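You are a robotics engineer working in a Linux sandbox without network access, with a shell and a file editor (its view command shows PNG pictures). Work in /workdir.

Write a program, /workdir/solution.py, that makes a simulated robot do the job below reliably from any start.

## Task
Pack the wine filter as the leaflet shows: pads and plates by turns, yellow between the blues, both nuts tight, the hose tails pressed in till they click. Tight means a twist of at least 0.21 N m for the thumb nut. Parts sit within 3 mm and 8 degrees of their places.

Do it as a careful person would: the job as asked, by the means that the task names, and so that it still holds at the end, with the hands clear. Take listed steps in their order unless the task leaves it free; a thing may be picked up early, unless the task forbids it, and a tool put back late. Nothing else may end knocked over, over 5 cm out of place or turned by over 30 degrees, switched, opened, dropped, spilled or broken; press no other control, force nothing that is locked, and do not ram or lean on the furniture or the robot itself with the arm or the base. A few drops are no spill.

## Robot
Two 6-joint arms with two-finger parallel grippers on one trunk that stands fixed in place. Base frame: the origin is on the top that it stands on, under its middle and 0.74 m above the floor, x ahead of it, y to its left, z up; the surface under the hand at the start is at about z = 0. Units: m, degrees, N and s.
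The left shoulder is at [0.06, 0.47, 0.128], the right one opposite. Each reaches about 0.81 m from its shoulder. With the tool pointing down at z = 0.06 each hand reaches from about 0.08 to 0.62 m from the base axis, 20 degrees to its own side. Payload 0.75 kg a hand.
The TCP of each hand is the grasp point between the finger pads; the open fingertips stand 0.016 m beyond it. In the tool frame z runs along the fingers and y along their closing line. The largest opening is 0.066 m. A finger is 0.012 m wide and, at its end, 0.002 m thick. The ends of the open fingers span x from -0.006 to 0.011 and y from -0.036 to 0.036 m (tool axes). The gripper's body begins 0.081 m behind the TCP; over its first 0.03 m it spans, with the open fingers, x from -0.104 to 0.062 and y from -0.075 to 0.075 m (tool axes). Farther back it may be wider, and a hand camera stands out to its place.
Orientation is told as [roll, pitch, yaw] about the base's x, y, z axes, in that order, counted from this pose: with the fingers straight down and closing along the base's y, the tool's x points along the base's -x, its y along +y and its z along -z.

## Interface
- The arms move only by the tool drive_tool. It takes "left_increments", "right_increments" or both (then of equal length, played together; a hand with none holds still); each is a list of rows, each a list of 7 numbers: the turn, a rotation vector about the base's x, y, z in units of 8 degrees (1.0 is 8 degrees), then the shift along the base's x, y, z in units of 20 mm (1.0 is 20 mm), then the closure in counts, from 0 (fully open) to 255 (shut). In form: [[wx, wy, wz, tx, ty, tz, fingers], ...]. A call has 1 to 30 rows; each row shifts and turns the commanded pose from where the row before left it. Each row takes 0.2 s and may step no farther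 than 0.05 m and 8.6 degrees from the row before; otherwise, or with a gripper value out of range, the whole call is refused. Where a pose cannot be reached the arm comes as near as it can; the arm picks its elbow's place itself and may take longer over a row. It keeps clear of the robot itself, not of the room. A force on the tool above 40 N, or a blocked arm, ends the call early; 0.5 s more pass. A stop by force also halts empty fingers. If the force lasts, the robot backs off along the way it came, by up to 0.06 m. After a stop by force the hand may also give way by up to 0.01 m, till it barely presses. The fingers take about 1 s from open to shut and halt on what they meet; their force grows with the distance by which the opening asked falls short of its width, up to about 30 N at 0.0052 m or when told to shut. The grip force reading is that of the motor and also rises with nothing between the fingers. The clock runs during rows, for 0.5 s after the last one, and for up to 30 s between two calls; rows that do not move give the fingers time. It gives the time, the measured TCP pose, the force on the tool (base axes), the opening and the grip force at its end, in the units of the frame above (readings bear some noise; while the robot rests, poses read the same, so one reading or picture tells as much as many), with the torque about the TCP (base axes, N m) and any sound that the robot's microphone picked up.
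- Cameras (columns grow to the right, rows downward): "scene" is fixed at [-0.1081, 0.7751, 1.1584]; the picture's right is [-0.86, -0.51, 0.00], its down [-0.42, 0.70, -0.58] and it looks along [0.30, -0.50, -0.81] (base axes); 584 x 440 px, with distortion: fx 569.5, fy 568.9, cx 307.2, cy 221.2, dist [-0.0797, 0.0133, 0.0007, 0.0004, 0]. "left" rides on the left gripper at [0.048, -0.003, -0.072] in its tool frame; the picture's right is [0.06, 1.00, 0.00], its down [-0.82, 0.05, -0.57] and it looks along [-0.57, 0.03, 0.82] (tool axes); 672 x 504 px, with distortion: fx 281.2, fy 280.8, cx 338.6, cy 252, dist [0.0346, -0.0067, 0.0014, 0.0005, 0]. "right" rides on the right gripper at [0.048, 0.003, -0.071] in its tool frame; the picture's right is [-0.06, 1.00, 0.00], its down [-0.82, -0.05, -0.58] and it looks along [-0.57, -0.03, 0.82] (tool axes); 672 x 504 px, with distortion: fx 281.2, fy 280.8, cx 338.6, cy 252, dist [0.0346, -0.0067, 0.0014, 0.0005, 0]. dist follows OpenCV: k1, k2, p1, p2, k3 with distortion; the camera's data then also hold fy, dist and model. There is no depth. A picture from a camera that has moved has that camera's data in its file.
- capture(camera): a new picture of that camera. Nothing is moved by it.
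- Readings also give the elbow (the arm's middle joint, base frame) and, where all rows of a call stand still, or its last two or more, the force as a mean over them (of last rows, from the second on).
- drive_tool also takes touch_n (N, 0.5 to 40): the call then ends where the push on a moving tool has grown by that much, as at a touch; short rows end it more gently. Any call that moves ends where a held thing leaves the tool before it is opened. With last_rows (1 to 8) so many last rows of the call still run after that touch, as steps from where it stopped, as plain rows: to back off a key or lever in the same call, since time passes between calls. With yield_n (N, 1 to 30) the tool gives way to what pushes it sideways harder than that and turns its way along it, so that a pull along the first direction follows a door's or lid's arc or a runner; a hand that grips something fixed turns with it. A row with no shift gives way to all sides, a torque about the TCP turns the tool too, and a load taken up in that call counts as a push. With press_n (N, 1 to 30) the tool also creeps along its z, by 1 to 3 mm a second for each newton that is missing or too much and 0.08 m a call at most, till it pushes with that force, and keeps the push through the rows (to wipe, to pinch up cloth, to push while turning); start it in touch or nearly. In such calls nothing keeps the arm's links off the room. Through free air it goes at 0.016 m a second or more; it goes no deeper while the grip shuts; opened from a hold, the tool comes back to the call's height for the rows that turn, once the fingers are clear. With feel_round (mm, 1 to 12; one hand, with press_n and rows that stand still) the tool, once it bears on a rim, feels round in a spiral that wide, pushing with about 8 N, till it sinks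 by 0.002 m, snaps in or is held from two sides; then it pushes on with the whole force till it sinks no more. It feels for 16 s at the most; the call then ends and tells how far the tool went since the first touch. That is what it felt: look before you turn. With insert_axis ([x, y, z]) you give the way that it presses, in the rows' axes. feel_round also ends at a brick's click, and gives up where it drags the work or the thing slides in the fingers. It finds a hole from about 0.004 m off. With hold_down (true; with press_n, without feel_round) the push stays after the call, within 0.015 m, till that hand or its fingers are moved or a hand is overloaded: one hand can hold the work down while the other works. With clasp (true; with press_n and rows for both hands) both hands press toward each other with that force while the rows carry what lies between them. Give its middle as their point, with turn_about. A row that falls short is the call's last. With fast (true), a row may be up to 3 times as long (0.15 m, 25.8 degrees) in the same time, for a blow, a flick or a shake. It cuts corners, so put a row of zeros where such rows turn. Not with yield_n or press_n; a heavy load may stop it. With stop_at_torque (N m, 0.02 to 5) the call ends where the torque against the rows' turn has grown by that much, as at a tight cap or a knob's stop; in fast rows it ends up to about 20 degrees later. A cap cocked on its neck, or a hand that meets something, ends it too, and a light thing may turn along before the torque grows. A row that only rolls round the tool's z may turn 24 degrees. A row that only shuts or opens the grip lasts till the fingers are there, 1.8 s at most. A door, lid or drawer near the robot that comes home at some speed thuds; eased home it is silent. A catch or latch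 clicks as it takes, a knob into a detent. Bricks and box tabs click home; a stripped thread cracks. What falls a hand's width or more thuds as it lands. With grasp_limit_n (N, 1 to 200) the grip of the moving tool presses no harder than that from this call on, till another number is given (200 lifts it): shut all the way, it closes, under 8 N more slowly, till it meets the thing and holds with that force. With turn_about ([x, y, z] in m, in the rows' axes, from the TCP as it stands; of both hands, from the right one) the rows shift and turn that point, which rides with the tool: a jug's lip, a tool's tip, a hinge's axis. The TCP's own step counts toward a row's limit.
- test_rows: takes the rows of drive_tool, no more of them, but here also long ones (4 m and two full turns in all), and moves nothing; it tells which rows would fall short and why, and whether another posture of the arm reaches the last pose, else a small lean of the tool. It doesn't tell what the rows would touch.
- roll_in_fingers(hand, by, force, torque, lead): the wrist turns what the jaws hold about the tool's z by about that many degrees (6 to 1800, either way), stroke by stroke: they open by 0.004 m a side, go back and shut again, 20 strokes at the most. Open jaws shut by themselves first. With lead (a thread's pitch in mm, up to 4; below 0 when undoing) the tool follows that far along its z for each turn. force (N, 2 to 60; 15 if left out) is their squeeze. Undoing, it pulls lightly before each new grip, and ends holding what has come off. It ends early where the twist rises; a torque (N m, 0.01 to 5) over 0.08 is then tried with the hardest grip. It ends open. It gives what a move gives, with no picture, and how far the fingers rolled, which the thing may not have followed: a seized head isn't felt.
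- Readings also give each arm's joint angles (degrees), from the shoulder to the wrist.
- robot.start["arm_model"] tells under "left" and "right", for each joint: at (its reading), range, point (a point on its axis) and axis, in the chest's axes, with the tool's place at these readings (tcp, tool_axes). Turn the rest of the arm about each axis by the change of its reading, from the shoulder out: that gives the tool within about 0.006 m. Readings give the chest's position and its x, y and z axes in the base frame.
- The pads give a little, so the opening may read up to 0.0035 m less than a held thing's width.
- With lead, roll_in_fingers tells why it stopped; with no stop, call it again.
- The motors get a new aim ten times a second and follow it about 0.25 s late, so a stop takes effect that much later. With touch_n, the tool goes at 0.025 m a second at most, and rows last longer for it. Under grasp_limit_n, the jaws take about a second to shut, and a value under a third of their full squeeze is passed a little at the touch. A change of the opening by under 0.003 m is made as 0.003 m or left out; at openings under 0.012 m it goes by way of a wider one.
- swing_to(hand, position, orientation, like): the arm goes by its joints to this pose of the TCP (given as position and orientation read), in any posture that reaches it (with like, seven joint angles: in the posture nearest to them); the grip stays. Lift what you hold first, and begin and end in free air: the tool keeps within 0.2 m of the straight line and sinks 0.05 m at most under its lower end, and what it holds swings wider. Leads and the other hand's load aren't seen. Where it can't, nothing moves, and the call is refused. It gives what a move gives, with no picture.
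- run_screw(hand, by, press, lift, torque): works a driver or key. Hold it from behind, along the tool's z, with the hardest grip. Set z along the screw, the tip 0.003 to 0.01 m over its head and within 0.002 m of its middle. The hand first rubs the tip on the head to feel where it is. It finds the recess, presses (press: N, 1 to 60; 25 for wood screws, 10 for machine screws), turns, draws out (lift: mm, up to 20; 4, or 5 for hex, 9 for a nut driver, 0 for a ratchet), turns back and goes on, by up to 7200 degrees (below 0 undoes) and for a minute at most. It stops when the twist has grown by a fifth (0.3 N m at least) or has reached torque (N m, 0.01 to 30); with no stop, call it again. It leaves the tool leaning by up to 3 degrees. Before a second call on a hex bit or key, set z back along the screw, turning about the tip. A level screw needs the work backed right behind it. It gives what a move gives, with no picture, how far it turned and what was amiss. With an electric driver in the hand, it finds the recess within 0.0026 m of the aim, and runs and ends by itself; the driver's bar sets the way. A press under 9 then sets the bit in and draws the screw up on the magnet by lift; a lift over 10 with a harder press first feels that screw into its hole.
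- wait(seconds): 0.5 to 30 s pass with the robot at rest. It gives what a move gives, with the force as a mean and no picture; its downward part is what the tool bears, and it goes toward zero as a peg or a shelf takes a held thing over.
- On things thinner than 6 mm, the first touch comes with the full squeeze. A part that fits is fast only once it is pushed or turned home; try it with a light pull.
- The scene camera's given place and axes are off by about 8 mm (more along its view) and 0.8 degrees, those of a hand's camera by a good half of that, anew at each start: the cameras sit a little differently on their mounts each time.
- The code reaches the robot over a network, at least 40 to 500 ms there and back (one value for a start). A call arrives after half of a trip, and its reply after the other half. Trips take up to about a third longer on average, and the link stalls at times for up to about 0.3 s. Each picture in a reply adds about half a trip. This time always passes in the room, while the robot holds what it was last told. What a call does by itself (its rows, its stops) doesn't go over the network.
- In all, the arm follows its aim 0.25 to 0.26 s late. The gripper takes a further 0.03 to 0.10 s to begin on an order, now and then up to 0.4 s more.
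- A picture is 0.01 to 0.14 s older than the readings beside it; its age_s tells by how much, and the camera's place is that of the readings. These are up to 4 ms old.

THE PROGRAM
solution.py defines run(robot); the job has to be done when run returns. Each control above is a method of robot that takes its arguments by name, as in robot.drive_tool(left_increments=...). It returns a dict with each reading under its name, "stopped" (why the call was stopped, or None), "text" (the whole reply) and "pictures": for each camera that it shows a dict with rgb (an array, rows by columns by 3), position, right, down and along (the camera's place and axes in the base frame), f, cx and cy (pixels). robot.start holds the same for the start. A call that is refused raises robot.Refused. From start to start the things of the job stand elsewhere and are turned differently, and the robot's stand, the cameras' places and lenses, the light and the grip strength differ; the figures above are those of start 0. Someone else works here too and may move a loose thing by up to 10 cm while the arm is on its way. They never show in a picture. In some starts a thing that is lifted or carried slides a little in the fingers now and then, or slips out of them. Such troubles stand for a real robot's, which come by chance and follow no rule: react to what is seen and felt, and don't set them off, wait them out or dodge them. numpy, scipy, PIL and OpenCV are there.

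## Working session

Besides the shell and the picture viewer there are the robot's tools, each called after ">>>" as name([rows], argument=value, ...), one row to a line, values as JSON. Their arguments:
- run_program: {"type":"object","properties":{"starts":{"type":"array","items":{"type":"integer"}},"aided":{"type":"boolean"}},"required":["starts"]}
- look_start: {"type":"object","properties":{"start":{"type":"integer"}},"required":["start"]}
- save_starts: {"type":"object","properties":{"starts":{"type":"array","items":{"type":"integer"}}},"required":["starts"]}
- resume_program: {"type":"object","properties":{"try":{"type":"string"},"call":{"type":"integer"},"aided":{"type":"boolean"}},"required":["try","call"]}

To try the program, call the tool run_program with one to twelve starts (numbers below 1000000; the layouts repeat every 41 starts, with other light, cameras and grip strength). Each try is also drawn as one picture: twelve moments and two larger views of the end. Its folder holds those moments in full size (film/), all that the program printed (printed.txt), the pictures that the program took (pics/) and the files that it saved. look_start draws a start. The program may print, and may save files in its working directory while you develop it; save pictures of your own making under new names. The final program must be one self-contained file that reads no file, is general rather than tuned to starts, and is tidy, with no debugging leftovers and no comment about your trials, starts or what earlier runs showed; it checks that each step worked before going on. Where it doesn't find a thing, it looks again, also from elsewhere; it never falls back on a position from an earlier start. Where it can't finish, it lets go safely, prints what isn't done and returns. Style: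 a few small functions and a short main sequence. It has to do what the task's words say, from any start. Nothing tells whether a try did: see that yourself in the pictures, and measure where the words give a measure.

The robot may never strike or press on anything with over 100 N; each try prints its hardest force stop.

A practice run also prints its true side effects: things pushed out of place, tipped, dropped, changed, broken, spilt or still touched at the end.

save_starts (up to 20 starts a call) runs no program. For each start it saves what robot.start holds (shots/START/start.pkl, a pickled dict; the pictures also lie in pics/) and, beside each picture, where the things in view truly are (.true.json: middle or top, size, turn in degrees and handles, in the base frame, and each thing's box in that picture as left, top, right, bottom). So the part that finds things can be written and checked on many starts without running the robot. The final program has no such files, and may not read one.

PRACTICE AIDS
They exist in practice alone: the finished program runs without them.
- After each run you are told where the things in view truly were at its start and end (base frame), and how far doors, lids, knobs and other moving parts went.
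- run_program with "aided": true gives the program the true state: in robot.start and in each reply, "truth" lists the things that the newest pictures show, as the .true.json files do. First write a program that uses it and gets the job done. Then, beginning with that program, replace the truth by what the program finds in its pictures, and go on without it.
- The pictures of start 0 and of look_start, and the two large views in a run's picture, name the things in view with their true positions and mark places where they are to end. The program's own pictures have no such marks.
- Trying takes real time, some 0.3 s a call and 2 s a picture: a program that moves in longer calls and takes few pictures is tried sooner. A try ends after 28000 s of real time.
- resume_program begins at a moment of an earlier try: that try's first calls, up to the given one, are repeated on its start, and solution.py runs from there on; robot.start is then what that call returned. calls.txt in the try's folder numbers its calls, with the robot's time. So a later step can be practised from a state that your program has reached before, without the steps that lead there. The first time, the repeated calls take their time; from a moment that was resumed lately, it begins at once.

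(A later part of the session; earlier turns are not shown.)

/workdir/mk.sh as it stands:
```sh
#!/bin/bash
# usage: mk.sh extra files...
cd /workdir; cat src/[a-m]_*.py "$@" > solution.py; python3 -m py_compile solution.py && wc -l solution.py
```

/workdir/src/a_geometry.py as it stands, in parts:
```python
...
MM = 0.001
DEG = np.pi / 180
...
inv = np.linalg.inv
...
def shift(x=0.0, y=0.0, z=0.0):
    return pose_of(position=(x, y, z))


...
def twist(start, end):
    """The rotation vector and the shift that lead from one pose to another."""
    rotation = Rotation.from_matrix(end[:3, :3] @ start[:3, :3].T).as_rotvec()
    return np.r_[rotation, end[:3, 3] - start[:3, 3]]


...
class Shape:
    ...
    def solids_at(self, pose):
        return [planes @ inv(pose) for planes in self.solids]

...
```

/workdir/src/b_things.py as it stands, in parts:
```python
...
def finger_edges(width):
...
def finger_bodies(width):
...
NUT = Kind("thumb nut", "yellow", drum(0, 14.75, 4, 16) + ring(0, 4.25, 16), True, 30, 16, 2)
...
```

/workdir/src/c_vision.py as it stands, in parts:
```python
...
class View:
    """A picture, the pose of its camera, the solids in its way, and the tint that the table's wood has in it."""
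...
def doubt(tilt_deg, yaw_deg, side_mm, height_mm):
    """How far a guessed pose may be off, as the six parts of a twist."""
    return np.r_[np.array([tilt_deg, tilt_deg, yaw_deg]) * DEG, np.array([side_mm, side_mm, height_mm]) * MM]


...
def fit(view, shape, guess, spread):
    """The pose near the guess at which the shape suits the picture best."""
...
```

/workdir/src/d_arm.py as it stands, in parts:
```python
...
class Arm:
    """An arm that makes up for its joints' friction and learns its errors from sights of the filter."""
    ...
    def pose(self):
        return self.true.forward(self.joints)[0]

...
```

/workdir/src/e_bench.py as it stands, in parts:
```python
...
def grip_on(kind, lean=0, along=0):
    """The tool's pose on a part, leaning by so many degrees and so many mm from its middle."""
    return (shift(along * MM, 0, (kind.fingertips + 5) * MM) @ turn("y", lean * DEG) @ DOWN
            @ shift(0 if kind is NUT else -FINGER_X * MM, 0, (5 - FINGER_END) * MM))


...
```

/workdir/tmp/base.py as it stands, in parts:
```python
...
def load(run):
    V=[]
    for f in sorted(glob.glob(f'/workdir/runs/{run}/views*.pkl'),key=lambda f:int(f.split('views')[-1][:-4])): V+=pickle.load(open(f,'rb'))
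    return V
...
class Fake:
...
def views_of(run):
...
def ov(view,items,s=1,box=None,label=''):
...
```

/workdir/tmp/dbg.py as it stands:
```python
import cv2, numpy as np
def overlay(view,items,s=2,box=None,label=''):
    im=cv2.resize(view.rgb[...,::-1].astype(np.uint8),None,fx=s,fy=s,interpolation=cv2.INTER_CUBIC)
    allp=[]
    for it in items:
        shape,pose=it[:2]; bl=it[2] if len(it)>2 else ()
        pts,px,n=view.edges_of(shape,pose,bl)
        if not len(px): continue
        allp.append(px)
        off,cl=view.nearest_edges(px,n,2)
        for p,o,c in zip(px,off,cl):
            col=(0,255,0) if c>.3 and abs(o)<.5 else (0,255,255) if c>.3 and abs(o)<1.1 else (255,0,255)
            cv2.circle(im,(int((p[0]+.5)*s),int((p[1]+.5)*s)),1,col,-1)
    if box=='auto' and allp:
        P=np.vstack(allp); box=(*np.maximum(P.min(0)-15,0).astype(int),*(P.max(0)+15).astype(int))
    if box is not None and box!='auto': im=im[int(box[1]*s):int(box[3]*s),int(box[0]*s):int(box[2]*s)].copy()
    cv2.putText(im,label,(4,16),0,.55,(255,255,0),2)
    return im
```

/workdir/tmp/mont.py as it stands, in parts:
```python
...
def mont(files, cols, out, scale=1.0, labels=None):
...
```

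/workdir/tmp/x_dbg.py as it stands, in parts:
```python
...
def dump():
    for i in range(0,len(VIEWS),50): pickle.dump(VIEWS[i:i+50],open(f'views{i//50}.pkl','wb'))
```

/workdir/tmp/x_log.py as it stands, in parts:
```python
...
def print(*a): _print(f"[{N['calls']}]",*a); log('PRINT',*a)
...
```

View /workdir/tmp/o.png

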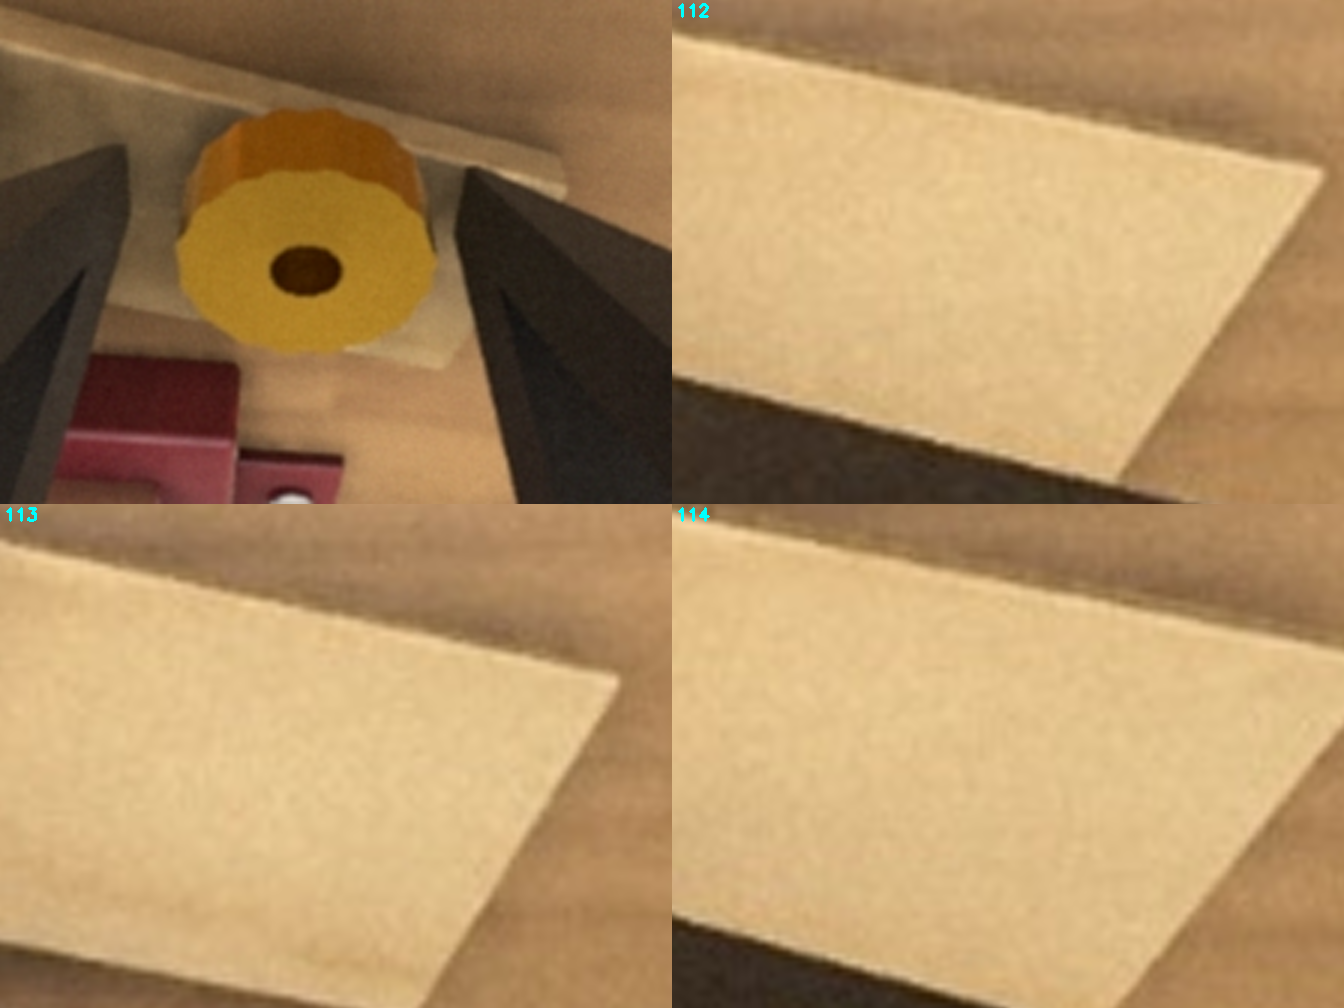

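```bash
cd /workdir && export OMP_NUM_THREADS=1; python3 - <<'E'
exec(open('tmp/base.py').read())
V,F,S=views_of('025_start28')
d=V[73]
im=cv2.imread('runs/026_start28/pics/345_left.png')[...,::-1]
v=View(dict(d,rgb=im),d['mount'],finger_bodies(42.5).solids_at(np.eye(4)),d['wood'])
g=inv(grip_on(NUT,-12))
print(g[:3,3]/MM)
for dz in (0,4,8):
    f=fit(v,NUT.shape,g@shift(z=-dz*MM),doubt(1,1,2,4)); print(f.pose[:3,3]/MM,f.support)
for n in (73,):
    print((inv(V[n]['tool'])@F[n][-1]['fit'])[:3,3]/MM, V[n]['tool'][:3,3]/MM)
for n in (87,):
    print(F[n][-1]['fit'][:3,3]/MM)
st=[s for c,s in S if c==291][0]
print(st['arms'][0]['errors'][:9]/DEG, st['arms'][0]['errors'][9:]/MM)
E
grep errors runs/025_start28/log.txt; grep -n "pick " runs/025_start28/log.txt | cut -c1-120 | head -30
```

```text
[ 1.46  0.   17.85]
[ 3.77  1.48 25.27] 0.7502270630936352
[ 3.75  1.48 25.32] 0.7505077927621835
[ 3.73  1.48 25.35] 0.7505469250765155
[ 7.02 -1.35 41.18] [255.17  87.9   47.53]
[ 1.46 -0.02 17.48]
[ 0.27 -1.51  1.14 -0.74 -0.74  1.22 -0.1  -0.05 -0.08] [ 4.17 -3.09 -0.97 -5.04 -2.21  0.42]
  15     28   errors left [ 0.27 -1.51  1.14 -0.74 -0.74  1.22 -0.1  -0.05 -0.08] [ 4.17 -3.09 -0.97] (-2.2 0.4 0.0 h-0 t0.0) filter (333.3 -27.4 0.0 h86 t0.0)
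  30     60   errors right [-0.41 -0.16  0.09  1.94  2.01  0.53  0.16  0.06  0.03] [ 0.86  0.05 -0.05] (9.1 -1.8 0.0 h0 t0.0) filter (333.3 -27.4 0.0 h86 t0.0)
21:  36     80   v15 pick pad (152.7 290.3 9.4 h-109 t0.3) d [-0.1 -0.3 -0.2 | 4.0 6.0 -5.7] s0.97 n156
22:  38     82   v16 pick pad (152.3 289.7 9.7 h-110 t0.4) d [-0.2 -0.4 -0.0 | -0.4 -0.5 0.3] s0.98 n138
35:  68    143   v21 pick plate (226.7 -345.7 17.0 h-77 t0.2) d [-0.1 -0.2 0.6 | 1.8 3.7 1.8] s0.98 n130
36:  70    145   v22 pick plate (226.9 -345.8 16.9 h-77 t0.2) d [-0.0 -0.2 -0.0 | 0.2 -0.1 -0.1] s0.98 n131
49:  91    187   v26 pick pad (231.1 257.2 9.9 h71 t0.2) d [-0.1 -0.2 -0.4 | -1.1 0.6 -3.3] s0.96 n158
50:  93    189   v27 pick pad (231.4 256.9 10.5 h70 t0.2) d [-0.1 -0.2 -0.1 | 0.3 -0.3 0.6] s0.98 n136
62: 119    242   v33 pick plate (396.5 -306.3 17.2 h-77 t0.2) d [-0.1 -0.2 0.0 | 0.6 -0.7 -0.1] s0.99 n135
63: 121    244   v34 pick plate (396.4 -306.5 17.1 h-77 t0.3) d [-0.2 -0.2 0.0 | -0.1 -0.2 -0.1] s0.98 n131
78: 145    288   v39 pick pad (312.6 226.8 12.0 h71 t0.3) d [-0.1 -0.2 -0.2 | -0.4 -1.9 0.1] s0.96 n154
79: 147    290   v40 pick pad (312.7 226.6 12.2 h70 t0.0) d [-0.0 -0.0 -0.0 | 0.1 -0.2 0.2] s0.98 n139
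92: 166    329   v44 pick plate (311.5 -326.1 16.9 h-77 t0.4) d [-0.3 0.1 0.5 | 1.7 3.1 1.6] s0.97 n128
93: 168    331   v45 pick plate (311.6 -326.3 17.0 h-77 t0.3) d [0.0 -0.3 -0.0 | 0.1 -0.2 0.1] s0.98 n130
108: 193    377   v50 pick pad (394.7 196.5 13.7 h71 t0.2) d [-0.1 -0.2 -0.1 | -0.1 -2.1 0.1] s0.97 n156
109: 195    379   v51 pick pad (394.8 196.5 13.8 h70 t0.2) d [-0.1 -0.2 -0.1 | 0.1 -0.0 0.1] s0.98 n137
122: 220    426   v56 pick plate (481.2 -286.8 16.8 h-77 t0.4) d [-0.2 -0.3 -0.1 | 0.4 -0.3 -0.2] s0.91 n279
123: 222    428   v57 pick plate (481.3 -286.9 17.1 h-77 t0.4) d [-0.1 -0.4 -0.0 | 0.1 -0.1 0.4] s0.88 n267
136: 248    471   v61 pick washer (214.8 -106.5 16.0 h-0 t0.1) d [-0.1 0.1 -0.0 | -0.1 -0.6 0.7] s0.82 n68
137: 250    473   v62 pick washer (214.7 -106.4 16.3 h-0 t0.0) d [0.0 -0.0 -0.0 | -0.2 0.0 0.2] s0.86 n72
151: 274    521   v67 pick washer (253.1 40.1 15.8 h-0 t0.2) d [-0.1 -0.2 -0.0 | -0.5 -2.1 3.3] s0.85 n71
152: 276    523   v68 pick washer (253.2 40.2 16.2 h-0 t0.0) d [-0.0 -0.0 -0.0 | 0.1 0.2 0.4] s0.83 n69
164: 295    557   v72 pick nut (257.0 86.7 5.3 h0 t1.4) d [-1.0 -1.0 0.0 | 3.7 1.2 -2.4] s0.85 n83
165: 297    559   v73 pick nut (256.9 86.8 5.8 h0 t0.1) d [-0.1 -0.1 0.0 | -0.1 0.1 0.5] s0.71 n69
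171: 309    577   v76 pick nut (257.7 85.7 4.7 h0 t1.5) d [-0.7 -1.4 0.0 | 2.4 0.0 -0.3] s0.85 n84
172: 311    579   v77 pick nut (257.1 85.8 6.0 h0 t0.1) d [0.0 -0.1 0.0 | -0.6 0.1 1.2] s0.73 n71
177: 320    594   v79 pick nut (258.4 84.4 4.6 h0 t1.5) d [-0.2 -1.5 0.0 | 3.0 -1.1 -0.1] s0.84 n84
178: 322    596   v80 pick nut (258.0 84.1 6.0 h0 t0.1) d [-0.1 -0.1 0.0 | -0.5 -0.3 1.4] s0.71 n70
183: 332    613   v82 pick nut (258.8 83.4 5.2 h15 t0.8) d [0.3 -0.8 0.0 | 2.9 -0.3 -0.9] s0.89 n87
184: 334    615   v83 pick nut (258.2 83.1 6.6 h15 t0.0) d [0.0 -0.0 0.0 | -0.5 -0.3 1.4] s0.82 n80
189: 345    639   v85 pick nut (256.4 79.1 7.5 h0 t1.1) d [-0.1 -1.1 0.0 | 0.8 -2.9 1.3] s0.86 n84
190: 347    641   v86 pick nut (256.0 79.1 7.7 h0 t0.1) d [0.0 -0.1 0.0 | -0.4 -0.0 0.3] s0.81 n79
```

```bash
cd /workdir && cat > solution.py <<'E'
def run(robot):
    for c in (85, 100, 110, 70, 40, 85):
        robot.drive_tool(left_increments=[[0,0,0,0,0,0.25,c]]*5+[[0,0,0,0,0,0,c]]*3)
        r=robot.drive_tool(left_increments=[[0,0,0,0,0,-0.125,c]]*10+[[0,0,0,0,0,0,c]]*3)
        print(c,r["left_position"],r["left_orientation"],r["left_wrist_force"],r["left_moment"],r["left_grip_width"],r["stopped"])
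        robot.capture(camera="left")
E
```

```text
(no output)
```

>>> resume_program(try="025_start28", call=300)

```text
start 28: the program ran to its end; ended at 598 s after 18 calls; force stops 0; side effects: wf block is still touched; picture: runs/027_start28/film.png
truly, at the start (base frame, m): filter pad middle [0.152, 0.284, 0.018], turned -110.0 degrees; blue filter plate middle [0.225, -0.346, 0.02], turned -77.0 degrees; filter pad middle [0.234, 0.255, 0.018], turned -110.0 degrees; yellow filter plate middle [0.395, -0.308, 0.02], turned -77.0 degrees; filter pad middle [0.316, 0.226, 0.018], turned -110.0 degrees; blue filter plate middle [0.31, -0.327, 0.02], turned -77.0 degrees; filter pad middle [0.398, 0.196, 0.018], turned -110.0 degrees; pressure plate middle [0.48, -0.288, 0.028], turned -77.0 degrees; thick washer middle [0.255, 0.039, 0.018], turned -105.0 degrees; thick washer middle [0.216, -0.108, 0.018], turned -105.0 degrees; thumb nut middle [0.255, 0.083, 0.016], turned -124.0 degrees; hose tail middle [0.241, -0.011, 0.033], turned -105.0 degrees; thumb nut middle [0.201, -0.164, 0.016], turned -105.0 degrees; hose tail middle [0.229, -0.057, 0.033], turned -105.0 degrees; fittings block middle [0.235, -0.034, 0.01], turned -105.0 degrees; plate rest middle [0.353, -0.317, 0.008], turned -77.0 degrees
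truly, at the end (base frame, m): filter pad middle [0.334, -0.029, 0.032], turned 86.0 degrees; blue filter plate middle [0.334, -0.029, 0.038], turned -94.0 degrees; filter pad middle [0.335, -0.029, 0.044], turned -94.0 degrees; yellow filter plate middle [0.334, -0.028, 0.05], turned -94.0 degrees; filter pad middle [0.335, -0.028, 0.056], turned -94.0 degrees; blue filter plate middle [0.334, -0.029, 0.062], turned -94.0 degrees; filter pad middle [0.334, -0.028, 0.068], turned -94.0 degrees; pressure plate middle [0.335, -0.029, 0.082], turned -94.0 degrees; thick washer middle [0.33, -0.101, 0.084], turned -109.0 degrees; thick washer middle [0.34, 0.043, 0.084], turned -94.0 degrees; thumb nut middle [0.258, 0.083, 0.016], turned -128.0 degrees; hose tail middle [0.243, -0.014, 0.033], turned -105.0 degrees; thumb nut middle [0.202, -0.167, 0.016], turned -105.0 degrees; hose tail middle [0.23, -0.06, 0.033], turned -105.0 degrees; fittings block middle [0.237, -0.038, 0.01], turned -105.0 degrees; pad rest middle [0.275, 0.24, 0.008], turned -110.0 degrees
85 [0.2578, 0.0845, 0.025] [0.4, -11.4, -0.6] [-3.6, 5.2, 25.2] [0.08, 0.35, -0.02] 0.0422 None
100 [0.2581, 0.0851, 0.0249] [0.3, -11.6, -0.6] [-4.4, 6.2, 25.4] [0.07, 0.31, -0.07] 0.0385 None
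110 [0.258, 0.085, 0.0249] [0.4, -11.6, -0.4] [-3.7, 5.3, 26.6] [-0.01, 0.34, -0.06] 0.0352 None
70 [0.259, 0.0846, 0.0248] [0.2, -11.6, -0.3] [-3.0, 6.2, 23.8] [-0.11, 0.28, -0.05] 0.0462 None
40 [0.2589, 0.0855, 0.025] [0.5, -11.3, -0.6] [-2.8, 6.9, 22.3] [-0.3, 0.33, -0.11] 0.0535 None
85 [0.2579, 0.0844, 0.0249] [0.4, -11.4, -0.8] [-4.7, 7.3, 26.1] [-0.23, 0.39, -0.13] 0.0422 None
```

```bash
cd /workdir && ./mk.sh tmp/x_log.py; export OMP_NUM_THREADS=1; ls shots | tr '\n' ' '; cat > tmp/an21.py <<'E'
exec(open('tmp/base.py').read())
for n in sorted(map(int,os.listdir('shots'))):
    S=pickle.load(open(f'shots/{n}/start.pkl','rb'))
    o=[]
    for side in('left','right'):
        a=Arm(Fake(S),side)
        f=fit(View(S['pictures'][side], a.told_mount), finger_edges(a.width), np.eye(4), doubt(0.4, 0.5, 4, 4))
        t=twist(np.eye(4),f.pose)
        o.append(f'{t[:3]/DEG} {t[3:]/MM} s{f.support:.2f} n{f.count:.0f}')
    print(n,*o)
E
python3 tmp/an21.py; grep -h errors runs/02[145]_*/log.txt | cut -c13-110
```

```text
1137 solution.py
0 1 10 11 12 13 14 15 16 17 18 19 2 20 21 22 23 24 25 26 27 28 29 3 30 31 32 33 34 35 36 37 38 39 4 5 6 7 8 9 0 [ 0.11  0.05 -0.07] [-0.59 -1.4  -1.39] s0.86 n99 [ 0.07 -0.14 -0.46] [1.15 0.57 7.23] s0.89 n101
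1 [ 0.06 -0.02 -0.11] [ 1.97 -0.88 -1.67] s0.86 n98 [-0.03 -0.15 -0.19] [ 6.36 -0.33 -1.31] s0.82 n93
2 [-0.03  0.51  0.15] [-5.99  3.71 -6.03] s0.92 n104 [ 0.04  0.1  -0.45] [ 0.37 -0.08 -0.64] s0.91 n103
3 [0.05 0.47 0.15] [-4.89  0.42  3.06] s0.90 n102 [-0.07  0.21 -0.13] [ 0.92 -0.04 -0.37] s0.86 n98
4 [-0.2   0.07  0.29] [ 8.25 -2.03 -2.71] s0.80 n91 [-0.03 -0.   -0.05] [ 3.3  -1.79  3.81] s0.88 n100
5 [-0.04  0.35 -0.07] [-0.22  1.14  2.27] s0.85 n97 [-0.15  0.51 -0.04] [-1.12 -3.06  8.16] s0.91 n104
6 [-0.12  0.08  0.35] [-2.37 -2.5   4.82] s0.87 n99 [ 0.11  0.15 -0.3 ] [ 3.56  7.73 -0.01] s0.86 n98
7 [ 0.03 -0.14  0.35] [-1.62 -0.12  1.82] s0.89 n101 [-0.42  0.4   0.69] [ 2.13  3.68 -4.44] s0.66 n75
8 [ 0.09 -0.1  -0.14] [-0.32 -1.84  8.7 ] s0.89 n101 [ 0.12  0.04 -0.48] [-1.78 -3.76  8.67] s0.92 n105
9 [ 0.24  0.46 -0.01] [0.35 0.56 1.52] s0.88 n100 [-0.05  0.08  0.09] [ 4.96  4.15 -0.06] s0.77 n87
10 [ 0.18  0.05 -0.16] [ 0.58 -0.86  1.26] s0.88 n100 [-0.03  0.27 -0.3 ] [-10.13   4.47   0.67] s0.96 n109
11 [-0.02 -0.    0.1 ] [ 0.31 -4.27  1.06] s0.87 n99 [-0.19  0.27 -0.32] [ 7.5   0.73 -0.66] s0.74 n85
12 [ 0.   -0.06  0.51] [-6.46 -6.82  1.39] s0.92 n105 [-0.33  0.29  0.25] [-1.56 -0.72 -2.23] s0.89 n101
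13 [0.06 0.34 0.08] [-3.    0.42 -4.51] s0.87 n99 [ 0.    0.31 -0.07] [-2.77  4.24  2.51] s0.91 n104
14 [0.13 0.14 0.05] [-1.39 -1.98  0.95] s0.88 n100 [-0.12  0.39  0.14] [-1.88 -1.8  -1.21] s0.90 n103
15 [0.19 0.32 0.05] [-1.18  1.26 -0.76] s0.88 n101 [ 0.06  0.12 -0.41] [-3.98  3.31  4.21] s0.90 n103
16 [0.03 0.43 0.53] [-1.34  4.36 -0.35] s0.87 n100 [-0.21 -0.02 -0.22] [-4.68  5.11  5.6 ] s0.92 n105
17 [-0.21 -0.05  0.89] [ 4.03  3.   -6.46] s0.78 n89 [-0.14  0.04 -0.18] [-1.11  2.74  1.73] s0.92 n105
18 [0.18 0.23 0.14] [ 1.81  2.56 -4.39] s0.82 n94 [-0.06  0.1  -0.1 ] [ 0.9   2.93 -2.33] s0.88 n101
19 [ 0.26  0.39 -1.5 ] [-4.69  1.32  1.8 ] s0.81 n92 [-0.09  0.17 -0.22] [ 0.14  6.99 -1.04] s0.87 n99
20 [-0.32 -0.13  1.2 ] [ 6.48 -2.55  0.62] s0.63 n72 [ 0.1   0.12 -0.01] [ 7.    3.36 -5.02] s0.81 n92
21 [ 0.24  0.19 -0.43] [-2.04  3.32  3.55] s0.88 n101 [-0.1   0.26  0.41] [-4.9   3.31  7.12] s0.90 n102
22 [0.12 0.12 0.24] [ 1.37 -0.92  4.87] s0.87 n99 [-0.22  0.21  0.32] [ 0.14 -2.56  3.06] s0.91 n104
23 [0.06 0.39 0.19] [-1.77  1.08  0.96] s0.88 n101 [ 0.17  0.32 -0.43] [3.81 1.66 5.05] s0.83 n95
24 [ 0.18  0.28 -0.19] [-1.82  3.96 -0.12] s0.89 n102 [-0.12  0.15  0.11] [3.47 1.99 2.31] s0.84 n95
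25 [-0.04  0.38  0.08] [-0.99 -1.08  1.02] s0.88 n100 [-0.05  0.17  0.21] [ 4.04 -1.48 -0.89] s0.85 n97
26 [0.01 0.01 0.23] [-2.09  2.82  0.45] s0.89 n101 [ 0.03  0.25 -0.26] [ 1.69  3.96 -7.29] s0.85 n97
27 [0.06 0.19 0.17] [ 0.84  3.29 -4.45] s0.85 n97 [-0.1   0.08  0.05] [ 2.95 -1.08  0.12] s0.82 n93
28 [ 0.26  0.4  -1.05] [-2.93 -2.24  0.26] s0.79 n90 [-0.01  0.12 -0.12] [3.35 1.14 3.36] s0.85 n97
29 [ 0.01 -0.18  0.2 ] [ 2.56  0.73 -7.25] s0.83 n94 [-0.04  0.06  0.09] [3.09 1.55 5.06] s0.87 n99
30 [ 0.2  -0.01  0.14] [-2.31  0.77  2.78] s0.91 n104 [-0.12 -0.18  0.1 ] [2.59 1.94 4.31] s0.86 n98
31 [-0.08  0.07  0.03] [ 2.77 -3.44 -2.53] s0.84 n96 [-0.18  0.14  0.12] [ 3.86 -3.24  2.1 ] s0.87 n99
32 [ 0.14  0.26 -0.2 ] [-1.94  4.3  -4.3 ] s0.90 n102 [-0.14  0.52  0.03] [-2.94 -1.16  1.39] s0.92 n105
33 [-0.01  0.01  0.19] [-3.49 -0.56  3.55] s0.89 n102 [-0.46 -0.17  0.87] [ 8.4  -0.71  2.68] s0.70 n80
34 [ 0.01 -0.07 -0.48] [ 3.53  0.26 -3.7 ] s0.65 n74 [ 0.1  -0.02 -0.51] [-0.85  0.96  1.38] s0.91 n103
35 [ 0.12  0.39 -0.13] [-2.14 -0.01  1.13] s0.89 n102 [-0.31  0.18  0.03] [ 4.73 -0.31 -3.04] s0.85 n97
36 [ 0.11  0.19 -0.18] [-4.34  3.79 -2.09] s0.93 n105 [-0.24  0.17  0.03] [ 8.55 -7.21  3.96] s0.85 n97
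37 [0.18 0.14 0.05] [0.05 4.35 1.48] s0.88 n100 [-0.13  0.09 -0.03] [-2.73  3.84 -0.59] s0.91 n104
38 [0.09 0.08 0.04] [ 2.31 -0.97 -5.62] s0.82 n94 [-0.06  0.41 -0.12] [0.16 2.92 1.2 ] s0.87 n100
39 [ 0.27  0.39 -0.13] [-1.13  3.95 -5.68] s0.87 n99 [ 0.11 -0.03 -0.22] [7.57 5.74 0.17] s0.82 n94
  errors left [-0.37 -0.24  0.03  5.57 -0.6   2.07 -0.45  0.02 -0.13] [ 0.83 -0.21 -0.02] (3.4 -0.
  errors right [ 0.28  0.13  0.23 -3.4   0.6  -0.18 -0.19 -0.04 -0.01] [ 1.   -0.26 -0.27] (-12.3 
  errors left [-0.18  0.12 -0.09 -0.96  0.38 -1.58  0.06  0.2   0.1 ] [ 0.69 -0.43  0.03] (1.5 -0.
  errors right [ 0.35  0.58 -0.54 -3.67  2.51  0.71 -0.34  0.06  0.04] [ 1.01  0.06 -0.11] (5.1 2.
  errors left [ 0.29 -0.11 -0.02  0.91 -0.5   2.46 -0.26  0.09 -0.15] [ 0.82 -0.44 -0.22] (-2.3 0.
  errors right [-0.64  0.05 -0.27  4.29 -1.07 -0.24 -0.16  0.21 -0.02] [ 0.47 -0.14  0.05] (-2.8 -
  errors left [ 0.47  0.02 -0.02 -2.04 -0.45  1.45  0.22 -0.06 -0.09] [ 0.51 -0.17  0.05] (-4.1 0.
  errors right [-0.34  0.01 -0.17  1.4   0.76 -2.38 -0.03  0.23 -0.15] [ 0.63  0.35 -0.  ] (2.1 0.
  errors left [-0.28 -0.7  -0.53  0.47  2.6  -0.3  -0.    0.29  0.02] [ 3.33 -3.16 -0.54] (2.5 -0.
  errors right [ 0.57  0.15 -0.11 -3.48  0.79 -1.43 -0.04  0.11 -0.09] [1.14 0.16 0.04] (-4.0 3.6 
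  errors left [ 0.51  0.1  -0.2  -0.14 -0.29  3.92  0.15  0.26 -0.25] [ 0.85 -0.08  0.09] (-4.3 0.
  errors right [ 0.23  0.38 -0.44 -2.41 -0.16  1.52 -0.19  0.15  0.09] [ 0.9   0.1  -0.12] (-13.2 
  errors left [-0.27 -0.13 -0.13 -1.15  0.13 -2.58 -0.38  0.04  0.16] [ 0.85 -0.5   0.11] (2.2 -0.
  errors right [ 0.69  0.02 -0.15 -3.18 -0.67  0.47 -0.17  0.11  0.03] [0.61 0.04 0.09] (0.4 0.9 0
  errors left [-0.39 -0.28 -0.04  0.71 -0.59 -2.23  0.08 -0.07  0.14] [ 0.91 -0.37  0.09] (3.3 -0.
  errors right [-0.13 -0.25 -0.14  1.93 -1.52 -1.2   0.36  0.05 -0.08] [ 0.59  0.31 -0.  ] (5.2 -2
  errors left [-0.47 -0.37  0.38  1.25 -1.06 -2.13 -0.03  0.23  0.13] [ 0.6  -0.3  -0.15] (4.0 -0.
  errors right [-0.36 -0.21 -0.2   2.62 -0.36  0.71  0.34  0.11  0.04] [1.17 0.31 0.08] (8.9 -2.6 
  errors left [-0.28 -0.07 -0.12  2.49 -2.07 -0.52 -0.29  0.07  0.03] [ 0.49 -0.41 -0.02] (2.4 -0.
  errors right [ 0.45  0.43 -0.28 -5.81  1.87 -2.69 -0.07 -0.05 -0.17] [ 0.92 -0.01  0.1 ] (-0.4 2
  errors left [-0.64  0.1  -0.38  1.6   0.73 -2.58 -0.49 -0.04  0.16] [ 0.96 -0.12  0.03] (5.5 -0.
  errors right [-0.25  0.11 -0.37  1.96  0.74 -2.08  0.01 -0.05 -0.13] [ 0.95  0.11 -0.05] (9.4 -3
  errors left [-0.43 -0.09  0.24 -0.25 -2.22 -3.45 -0.16  0.01  0.22] [ 1.05 -0.05 -0.08] (3.6 -0.
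  errors right [-0.26  0.01 -0.35  1.34  0.72 -2.31 -0.3   0.11 -0.14] [0.87 0.11 0.13] (17.0 -2.7
  errors left [ 0.21  0.21 -0.33 -0.18 -1.08  1.    0.03  0.09 -0.06] [ 1.07 -0.51 -0.02] (-1.8 0.
  errors right [-0.31  0.17 -0.24  2.06 -1.94  0.62  0.05  0.37  0.04] [1.3  0.08 0.01] (-3.3 -2.1
  errors left [-0.3  -0.09 -0.21  1.8  -1.08 -0.97 -0.26  0.11  0.06] [ 0.71 -0.16 -0.07] (2.6 -0.
  errors right [-0.52  0.06  0.42  1.52  1.77 -2.87 -0.22 -0.21 -0.18] [-0.25  1.21  0.25] (12.3 -
  errors left [-0.17 -0.04 -0.18  0.06  1.09 -0.48 -0.    0.38  0.03] [ 0.73 -0.2  -0.04] (1.5 -0.
  errors right [-0.15 -0.4   0.25  0.93  1.04 -0.56  0.19  0.3  -0.04] [ 0.74  0.29 -0.05] (6.6 -1
  errors left [ 0.47  0.02 -0.02 -2.07 -0.41  1.4   0.26 -0.07 -0.09] [0.58 0.   0.08] (-4.0 0.6 0
  errors right [-0.35  0.01 -0.16  1.38  0.78 -2.35 -0.03  0.15 -0.15] [0.81 0.27 0.04] (2.0 1.5 0
  errors left [-0.28 -0.71 -0.5   0.48  2.63 -0.29  0.04  0.24  0.02] [ 3.46 -3.1  -0.6 ] (2.4 -0.
  errors right [ 0.57  0.11 -0.02 -3.52  0.72 -1.46 -0.07  0.14 -0.09] [ 1.12  0.03 -0.03] (-4.7 4
  errors left [ 0.27 -0.11  0.31 -0.97 -0.92  0.63  0.35 -0.1  -0.04] [ 0.22 -0.25 -0.04] (-2.3 0.
  errors right [ 0.33 -0.08  0.22 -2.7  -0.42 -1.61 -0.17  0.07 -0.1 ] [ 0.58 -0.03  0.01] (-3.5 1
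  errors left [ 0.46  0.41 -0.06 -3.87 -1.7   0.07  0.18  0.27 -0.  ] [ 1.25 -0.03 -0.05] (-4.1 0.
  errors right [-0.18 -0.26  0.    0.37 -0.26 -1.89  0.03  0.03 -0.12] [0.86 0.43 0.16] (7.7 1.3 0
  errors left [ 0.05  0.18 -0.26  0.28  0.32  0.89  0.16  0.3  -0.06] [ 0.65 -0.23 -0.04] (-0.4 0.
  errors right [ 0.24  0.07  0.09 -1.81 -0.43  0.33 -0.39 -0.19  0.02] [0.97 0.35 0.06] (-4.3 0.3 
  errors left [ 0.39  0.03  0.02 -1.72  1.62  1.58 -0.28 -0.25 -0.1 ] [ 0.64 -0.45 -0.01] (-3.3 0.
  errors right [ 0.91  0.13 -0.4  -4.85 -0.18 -2.11 -0.38 -0.05 -0.13] [0.97 0.04 0.22] (-15.2 2.7
  errors left [ 0.78  0.03 -0.31 -3.55 -0.68  1.87 -0.4   0.12 -0.12] [ 0.81 -0.4   0.02] (-6.7 1.
  errors right [-0.19 -0.12  0.17 -0.41  1.05  0.71  0.17  0.06  0.04] [ 0.49 -0.14 -0.1 ] (0.1 5.
  errors left [-0.23  0.3  -0.14 -1.88  0.59 -2.48 -0.19  0.2   0.16] [ 0.79 -0.1   0.  ] (1.9 -0.
  errors right [ 0.14  0.37 -0.29  1.18 -1.37  3.36 -0.27 -0.2   0.21] [-1.14  1.28  0.74] (6.0 -1
  errors left [ 0.99  0.56 -0.41 -4.35 -2.8   2.19  0.21  0.09 -0.14] [ 0.97 -0.57 -0.09] (-8.5 1.
  errors right [-0.7   0.02 -0.35  2.88 -2.3  -4.48  0.23  0.5  -0.28] [0.84 0.11 0.13] (-1.8 2.5 
  errors left [-0.32 -0.11 -0.19  1.82 -1.13 -0.99 -0.28  0.11  0.06] [ 0.71 -0.22 -0.04] (2.8 -0.
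  errors right [-0.53  0.05  0.44  1.52  1.74 -2.89 -0.19 -0.2  -0.18] [-0.27  1.25  0.25] (12.6 -
  errors left [ 0.68  0.41 -0.27 -6.19 -1.43 -1.07 -0.61  0.13  0.07] [ 1.14 -0.28 -0.04] (-6.1 0.
  errors right [-0.3   0.31  0.03  0.36  0.33  3.41 -0.45  0.2   0.21] [ 1.24  0.04 -0.26] (8.1 5.
  errors left [-0.3  -0.15  0.1   1.16  0.72 -0.56  0.08  0.04  0.03] [0.58 0.   0.05] (2.6 -0.4 0
  errors right [ 0.11 -0.16  0.04 -0.23  0.62 -1.03  0.2   0.21 -0.06] [ 0.7   0.37 -0.03] (2.5 -2
  errors left [ 0.46  0.17 -0.34 -1.12 -1.93  1.34 -0.18  0.04 -0.08] [ 0.58 -0.1   0.01] (-3.9 0.
  errors right [-0.41  0.2  -0.1   1.69 -2.1   0.34  0.02  0.22  0.02] [ 0.94  0.38 -0.12] (-3.7 1
  errors left [-0.3  -0.72 -0.48  0.5   2.58 -0.36  0.01  0.29  0.02] [ 3.31 -3.18 -0.59] (2.6 -0.
  errors right [ 0.55  0.09 -0.   -3.5   0.69 -1.48 -0.07  0.13 -0.09] [1.08 0.03 0.07] (-4.7 4.5 
  errors left [ 0.1   1.51 -0.96  2.06 -0.4   2.12 -0.24  0.11 -0.13] [-1.59  2.77  1.01] (-0.7 0.
  errors right [-0.27  0.16 -0.02 -1.03 -0.65  0.19  0.37  0.01  0.01] [ 0.63 -0.14  0.04] (-13.5 
  errors left [ 0.25  0.17 -0.25 -0.87 -0.55  0.53  0.4  -0.24 -0.03] [0.7  0.   0.17] (-2.1 0.3 0
  errors right [ 0.25 -0.2   0.45 -2.67 -0.61 -1.79 -0.17  0.1  -0.11] [ 0.45  0.   -0.11] (-3.8 2
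  errors left [ 0.    0.12 -0.02 -0.59  0.36 -0.26 -0.34 -0.04  0.02] [ 0.7  -0.13 -0.09] (-0.0 -0
  errors right [ 0.17  0.18 -0.13 -0.06 -1.82 -1.01  0.44  0.12 -0.06] [ 0.9   0.28 -0.02] (-5.3 0
  errors left [-0.13 -0.06  0.07  0.12 -0.45 -0.78  0.16  0.14  0.05] [ 0.64 -0.44  0.07] (1.1 -0.
  errors right [ 0.05 -0.28  0.14 -0.43  0.22 -2.6  -0.26  0.16 -0.16] [ 0.34 -0.27  0.05] (3.3 -0
  errors left [ 0.46  0.45 -0.2  -2.56  0.36  1.22  0.06  0.26 -0.08] [ 0.65  0.01 -0.06] (-3.9 0.
  errors right [-0.3  -0.05  0.09  0.56  1.24  3.18 -0.59  0.07  0.2 ] [ 0.51 -0.01  0.06] (1.7 1.
  errors left [ 0.27 -1.51  1.14 -0.74 -0.74  1.22 -0.1  -0.05 -0.08] [ 4.17 -3.09 -0.97] (-2.2 0.
  errors right [-0.41 -0.16  0.09  1.94  2.01  0.53  0.16  0.06  0.03] [ 0.86  0.05 -0.05] (9.1 -1
  errors left [-0.21  0.32 -0.19 -1.89  0.61 -2.52 -0.2   0.2   0.16] [ 0.84 -0.14 -0.01] (1.7 -0.
  errors right [ 0.12  0.44 -0.46  1.17 -1.27  3.37 -0.24 -0.13  0.21] [-1.18  1.42  0.73] (5.5 -1
```

```bash
cd /workdir && export OMP_NUM_THREADS=1; cat > tmp/an22.py <<'E'
exec(open('tmp/base.py').read())
ims=[]
for n,side in eval(sys.argv[1]):
    side={'l':'left','r':'right'}[side]
    S=pickle.load(open(f'shots/{n}/start.pkl','rb'))
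    a=Arm(Fake(S),side)
    v=View(S['pictures'][side], a.mount)
    ims.append(ov(v,[(finger_edges(a.width),np.eye(4))],1,(0,150,672,504),f'{n}{side} {a.width}'))
mont(ims,2,'tmp/o.png')
E
python3 tmp/an22.py "[(28,'l'),(19,'l'),(20,'l'),(7,'r'),(34,'l'),(10,'r')]"
```

```text
(no output)
```

View /workdir/tmp/o.png

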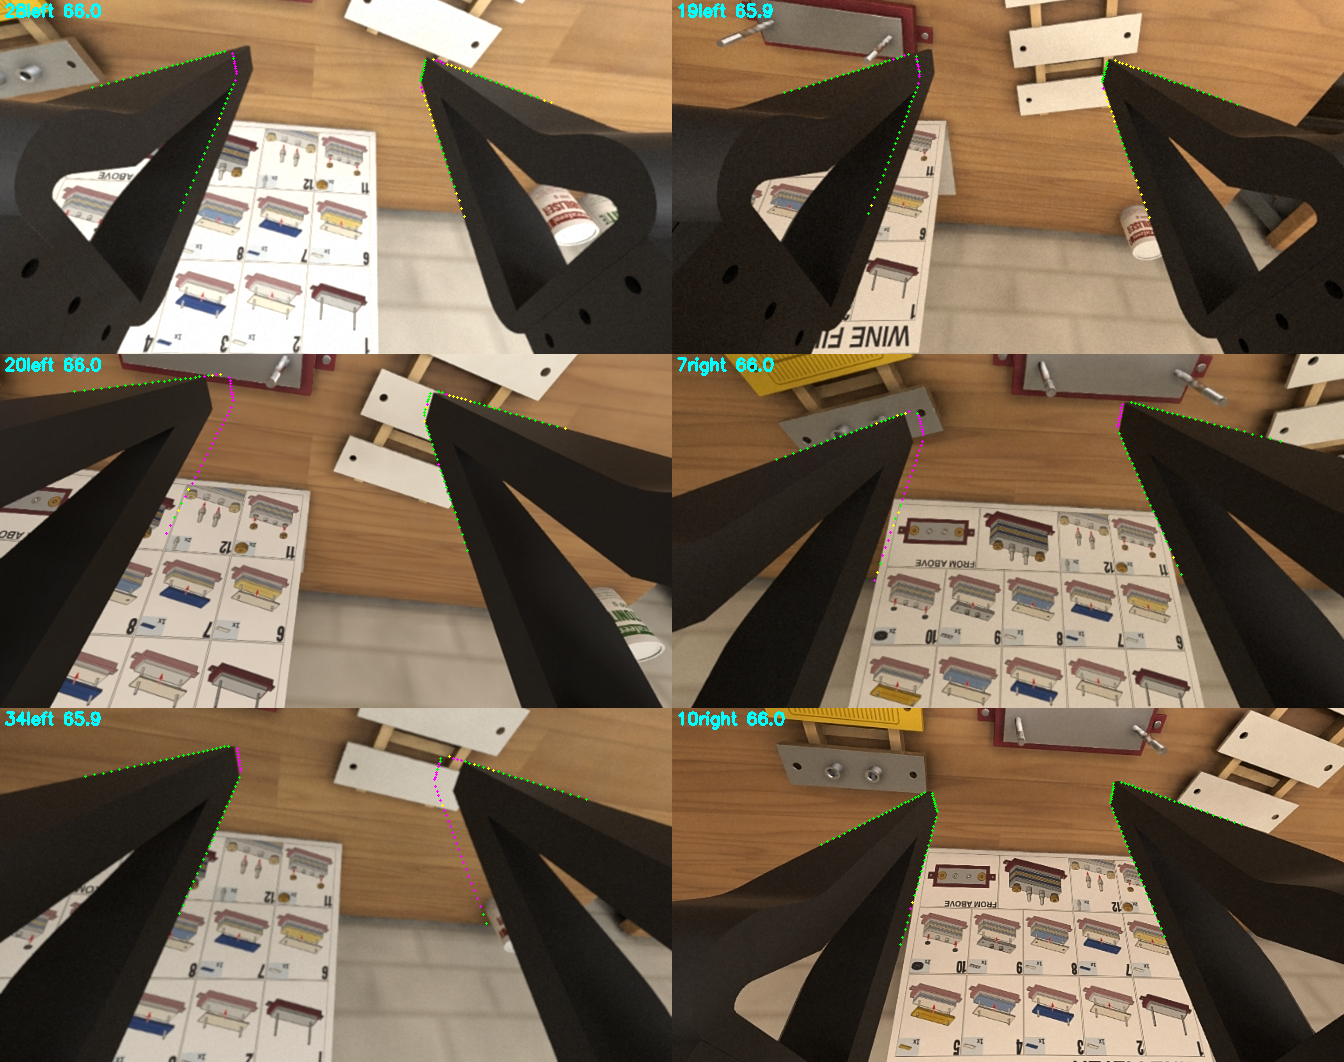

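```bash
cd /workdir && export OMP_NUM_THREADS=1; cat > tmp/an21.py <<'E'
exec(open('tmp/base.py').read())
R={}
for n in sorted(map(int,os.listdir('shots'))):
    S=pickle.load(open(f'shots/{n}/start.pkl','rb'))
    o=[]
    for side in('left','right'):
        a=Arm(Fake(S),side); v=View(S['pictures'][side], a.told_mount)
        t0=time.time()
        f0=fit(v, finger_edges(a.width), np.eye(4), doubt(0.4, 0.5, 4, 4))
        f=max((fit(v, finger_edges(a.width), shift(*d*MM*v.pose[:3,2]), doubt(0.4, 0.5, 5, 5)) for d in range(-10,11,4)),key=lambda f:f.count)
        f=fit(v, finger_edges(a.width), shift(*f.pose[:3,3]), doubt(0.4, 0.5, 4, 4))
        t=twist(np.eye(4),f.pose); R[n,side]=(v,f.pose,a.width)
        o.append(f'{t[:3]/DEG} {t[3:]/MM} s{f0.support:.2f}>{f.support:.2f}')
    print(n,*o,round(time.time()-t0,1))
pickle.dump({k:(v[0].pose,v[1],v[2]) for k,v in R.items()},open('tmp/fing.pk','wb'))
E
python3 tmp/an21.py
```

```text
0 [ 0.14  0.05 -0.06] [-0.58 -1.39 -1.4 ] s0.86>0.87 [ 0.08 -0.13 -0.45] [1.12 0.58 7.33] s0.89>0.89 0.6
1 [ 0.04 -0.04 -0.13] [ 1.98 -0.91 -1.73] s0.86>0.86 [-0.03 -0.15 -0.19] [ 6.37 -0.33 -1.36] s0.82>0.82 0.6
2 [-0.01  0.5   0.16] [-5.97  3.72 -6.07] s0.92>0.92 [ 0.04  0.1  -0.45] [ 0.37 -0.08 -0.65] s0.91>0.91 0.6
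3 [0.06 0.47 0.15] [-4.9   0.42  3.09] s0.90>0.90 [-0.07  0.21 -0.13] [ 0.92 -0.04 -0.38] s0.86>0.86 0.6
4 [-0.2   0.05  0.28] [ 8.29 -2.05 -2.86] s0.80>0.80 [-0.01  0.01 -0.04] [ 3.28 -1.77  3.88] s0.88>0.88 0.6
5 [-0.02  0.36 -0.05] [-0.23  1.16  2.31] s0.85>0.86 [-0.14  0.52 -0.04] [-1.14 -3.06  8.22] s0.91>0.92 0.6
6 [-0.09  0.09  0.36] [-2.39 -2.48  4.89] s0.87>0.88 [ 0.16  0.12 -0.23] [ 3.65  7.83 -0.32] s0.86>0.88 0.6
7 [ 0.03 -0.14  0.35] [-1.63 -0.11  1.84] s0.89>0.89 [-0.06  0.47  0.15] [  4.02   2.14 -10.04] s0.66>0.80 0.6
8 [ 0.1  -0.1  -0.13] [-0.34 -1.82  8.78] s0.89>0.89 [ 0.13  0.05 -0.47] [-1.8  -3.75  8.76] s0.92>0.92 0.6
9 [ 0.24  0.46 -0.01] [0.35 0.56 1.53] s0.88>0.88 [-0.04  0.07  0.09] [ 4.96  4.16 -0.09] s0.77>0.77 0.6
10 [ 0.18  0.05 -0.16] [ 0.58 -0.87  1.27] s0.88>0.88 [-0.02  0.26 -0.29] [-10.14   4.47   0.68] s0.96>0.95 0.6
11 [-0.03 -0.    0.09] [ 0.31 -4.27  1.07] s0.87>0.87 [ 0.07  0.28 -0.52] [ 8.64 -0.13 -4.56] s0.74>0.78 0.6
12 [-0.   -0.06  0.5 ] [-6.46 -6.83  1.41] s0.92>0.92 [-0.34  0.29  0.25] [-1.55 -0.72 -2.24] s0.89>0.89 0.6
13 [0.07 0.34 0.09] [-3.    0.43 -4.52] s0.87>0.88 [ 0.02  0.31 -0.06] [-2.78  4.25  2.54] s0.91>0.92 0.6
14 [0.13 0.14 0.05] [-1.39 -1.97  0.95] s0.88>0.88 [-0.13  0.38  0.13] [-1.87 -1.81 -1.25] s0.90>0.90 0.6
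15 [0.1  0.31 0.02] [-1.14  1.24 -0.91] s0.88>0.88 [ 0.06  0.12 -0.41] [-4.    3.32  4.25] s0.90>0.90 0.6
16 [0.01 0.42 0.53] [-1.33  4.36 -0.37] s0.87>0.86 [-0.21 -0.02 -0.23] [-4.69  5.1   5.64] s0.92>0.92 0.6
17 [-0.04 -0.04 -0.25] [  6.94  -0.65 -15.59] s0.78>0.79 [-0.12  0.04 -0.16] [-1.11  2.75  1.72] s0.92>0.92 0.5
18 [0.21 0.21 0.16] [ 1.83  2.58 -4.47] s0.82>0.82 [-0.05  0.1  -0.1 ] [ 0.91  2.93 -2.35] s0.88>0.89 0.6
19 [ 0.18  0.43 -0.17] [-7.56  4.51 10.38] s0.81>0.92 [-0.08  0.16 -0.21] [ 0.15  7.   -1.06] s0.87>0.87 0.6
20 [-0.35 -0.24  0.4 ] [ 9.26 -5.37 -8.83] s0.63>0.74 [0.16 0.08 0.04] [ 7.06  3.43 -5.24] s0.81>0.83 0.6
21 [ 0.26  0.2  -0.42] [-2.06  3.33  3.61] s0.88>0.89 [-0.09  0.27  0.4 ] [-4.93  3.3   7.2 ] s0.90>0.89 0.5
22 [0.09 0.13 0.22] [ 1.34 -0.94  4.96] s0.87>0.87 [-0.21  0.22  0.32] [ 0.13 -2.56  3.09] s0.91>0.91 0.6
23 [0.04 0.41 0.18] [-1.79  1.07  1.01] s0.88>0.88 [ 0.16  0.34 -0.44] [3.79 1.64 5.14] s0.83>0.84 0.5
24 [ 0.18  0.27 -0.18] [-1.81  3.97 -0.13] s0.89>0.90 [-0.12  0.16  0.11] [3.47 1.99 2.33] s0.84>0.84 0.6
25 [-0.04  0.39  0.08] [-1.   -1.08  1.03] s0.88>0.88 [-0.08  0.18  0.19] [ 4.03 -1.49 -0.88] s0.85>0.85 0.6
26 [0.01 0.01 0.23] [-2.09  2.82  0.46] s0.89>0.89 [ 0.01  0.24 -0.27] [ 1.72  3.94 -7.39] s0.85>0.86 0.6
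27 [0.09 0.17 0.19] [ 0.86  3.31 -4.53] s0.85>0.85 [-0.12  0.06  0.02] [ 3.01 -1.13 -0.07] s0.82>0.83 0.6
28 [0.03 0.59 0.2 ] [-5.95  0.81  9.39] s0.79>0.91 [-0.02  0.13 -0.12] [3.34 1.13 3.41] s0.85>0.85 0.6
29 [ 0.04 -0.2   0.23] [ 2.61  0.78 -7.41] s0.83>0.83 [-0.06  0.07  0.08] [3.07 1.54 5.12] s0.87>0.88 0.6
30 [ 0.2  -0.01  0.14] [-2.31  0.77  2.8 ] s0.91>0.91 [-0.14 -0.16  0.09] [2.57 1.93 4.38] s0.86>0.86 0.6
31 [-0.12  0.06  0.  ] [ 2.79 -3.47 -2.62] s0.84>0.84 [-0.2   0.15  0.12] [ 3.86 -3.24  2.09] s0.87>0.86 0.6
32 [ 0.15  0.25 -0.2 ] [-1.94  4.31 -4.32] s0.90>0.90 [-0.14  0.51  0.03] [-2.94 -1.16  1.41] s0.92>0.92 0.6
33 [-0.02  0.01  0.18] [-3.51 -0.57  3.61] s0.89>0.89 [-0.17 -0.03  0.22] [11.34 -3.13 -7.32] s0.70>0.75 0.6
34 [0.15 0.13 0.66] [  6.56   3.02 -13.01] s0.65>0.85 [ 0.1  -0.02 -0.51] [-0.86  0.96  1.4 ] s0.91>0.90 0.6
35 [ 0.12  0.39 -0.13] [-2.14 -0.01  1.14] s0.89>0.89 [-0.32  0.17  0.02] [ 4.74 -0.32 -3.07] s0.85>0.85 0.5
36 [ 0.12  0.19 -0.17] [-4.34  3.8  -2.11] s0.93>0.93 [-0.25  0.17  0.03] [ 8.55 -7.21  3.97] s0.85>0.85 0.6
37 [0.18 0.14 0.06] [0.05 4.36 1.49] s0.88>0.88 [-0.12  0.09 -0.02] [-2.73  3.84 -0.59] s0.91>0.91 0.6
38 [0.47 0.03 0.26] [ 2.5  -0.73 -6.24] s0.82>0.87 [-0.03  0.4  -0.09] [0.18 2.95 1.15] s0.87>0.87 0.6
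39 [ 0.31  0.38 -0.1 ] [-1.11  3.97 -5.75] s0.87>0.88 [ 0.12 -0.03 -0.2 ] [7.59 5.76 0.12] s0.82>0.82 0.6
```

```bash
cd /workdir && export OMP_NUM_THREADS=1; cat > tmp/an22.py <<'E'
exec(open('tmp/base.py').read())
ims=[]; R=pickle.load(open('tmp/fing.pk','rb'))
for n,side in eval(sys.argv[1]):
    side={'l':'left','r':'right'}[side]
    S=pickle.load(open(f'shots/{n}/start.pkl','rb'))
    cam,p,w=R[n,side]
    v=View(S['pictures'][side], cam)
    ims.append(ov(v,[(finger_edges(w),p)],2.4,(40,160,600,340),f'{n}{side}'))
mont(ims,1,'tmp/o.png')
E
python3 tmp/an22.py "[(20,'l'),(33,'r'),(9,'r')]"
```

```text
(no output)
```

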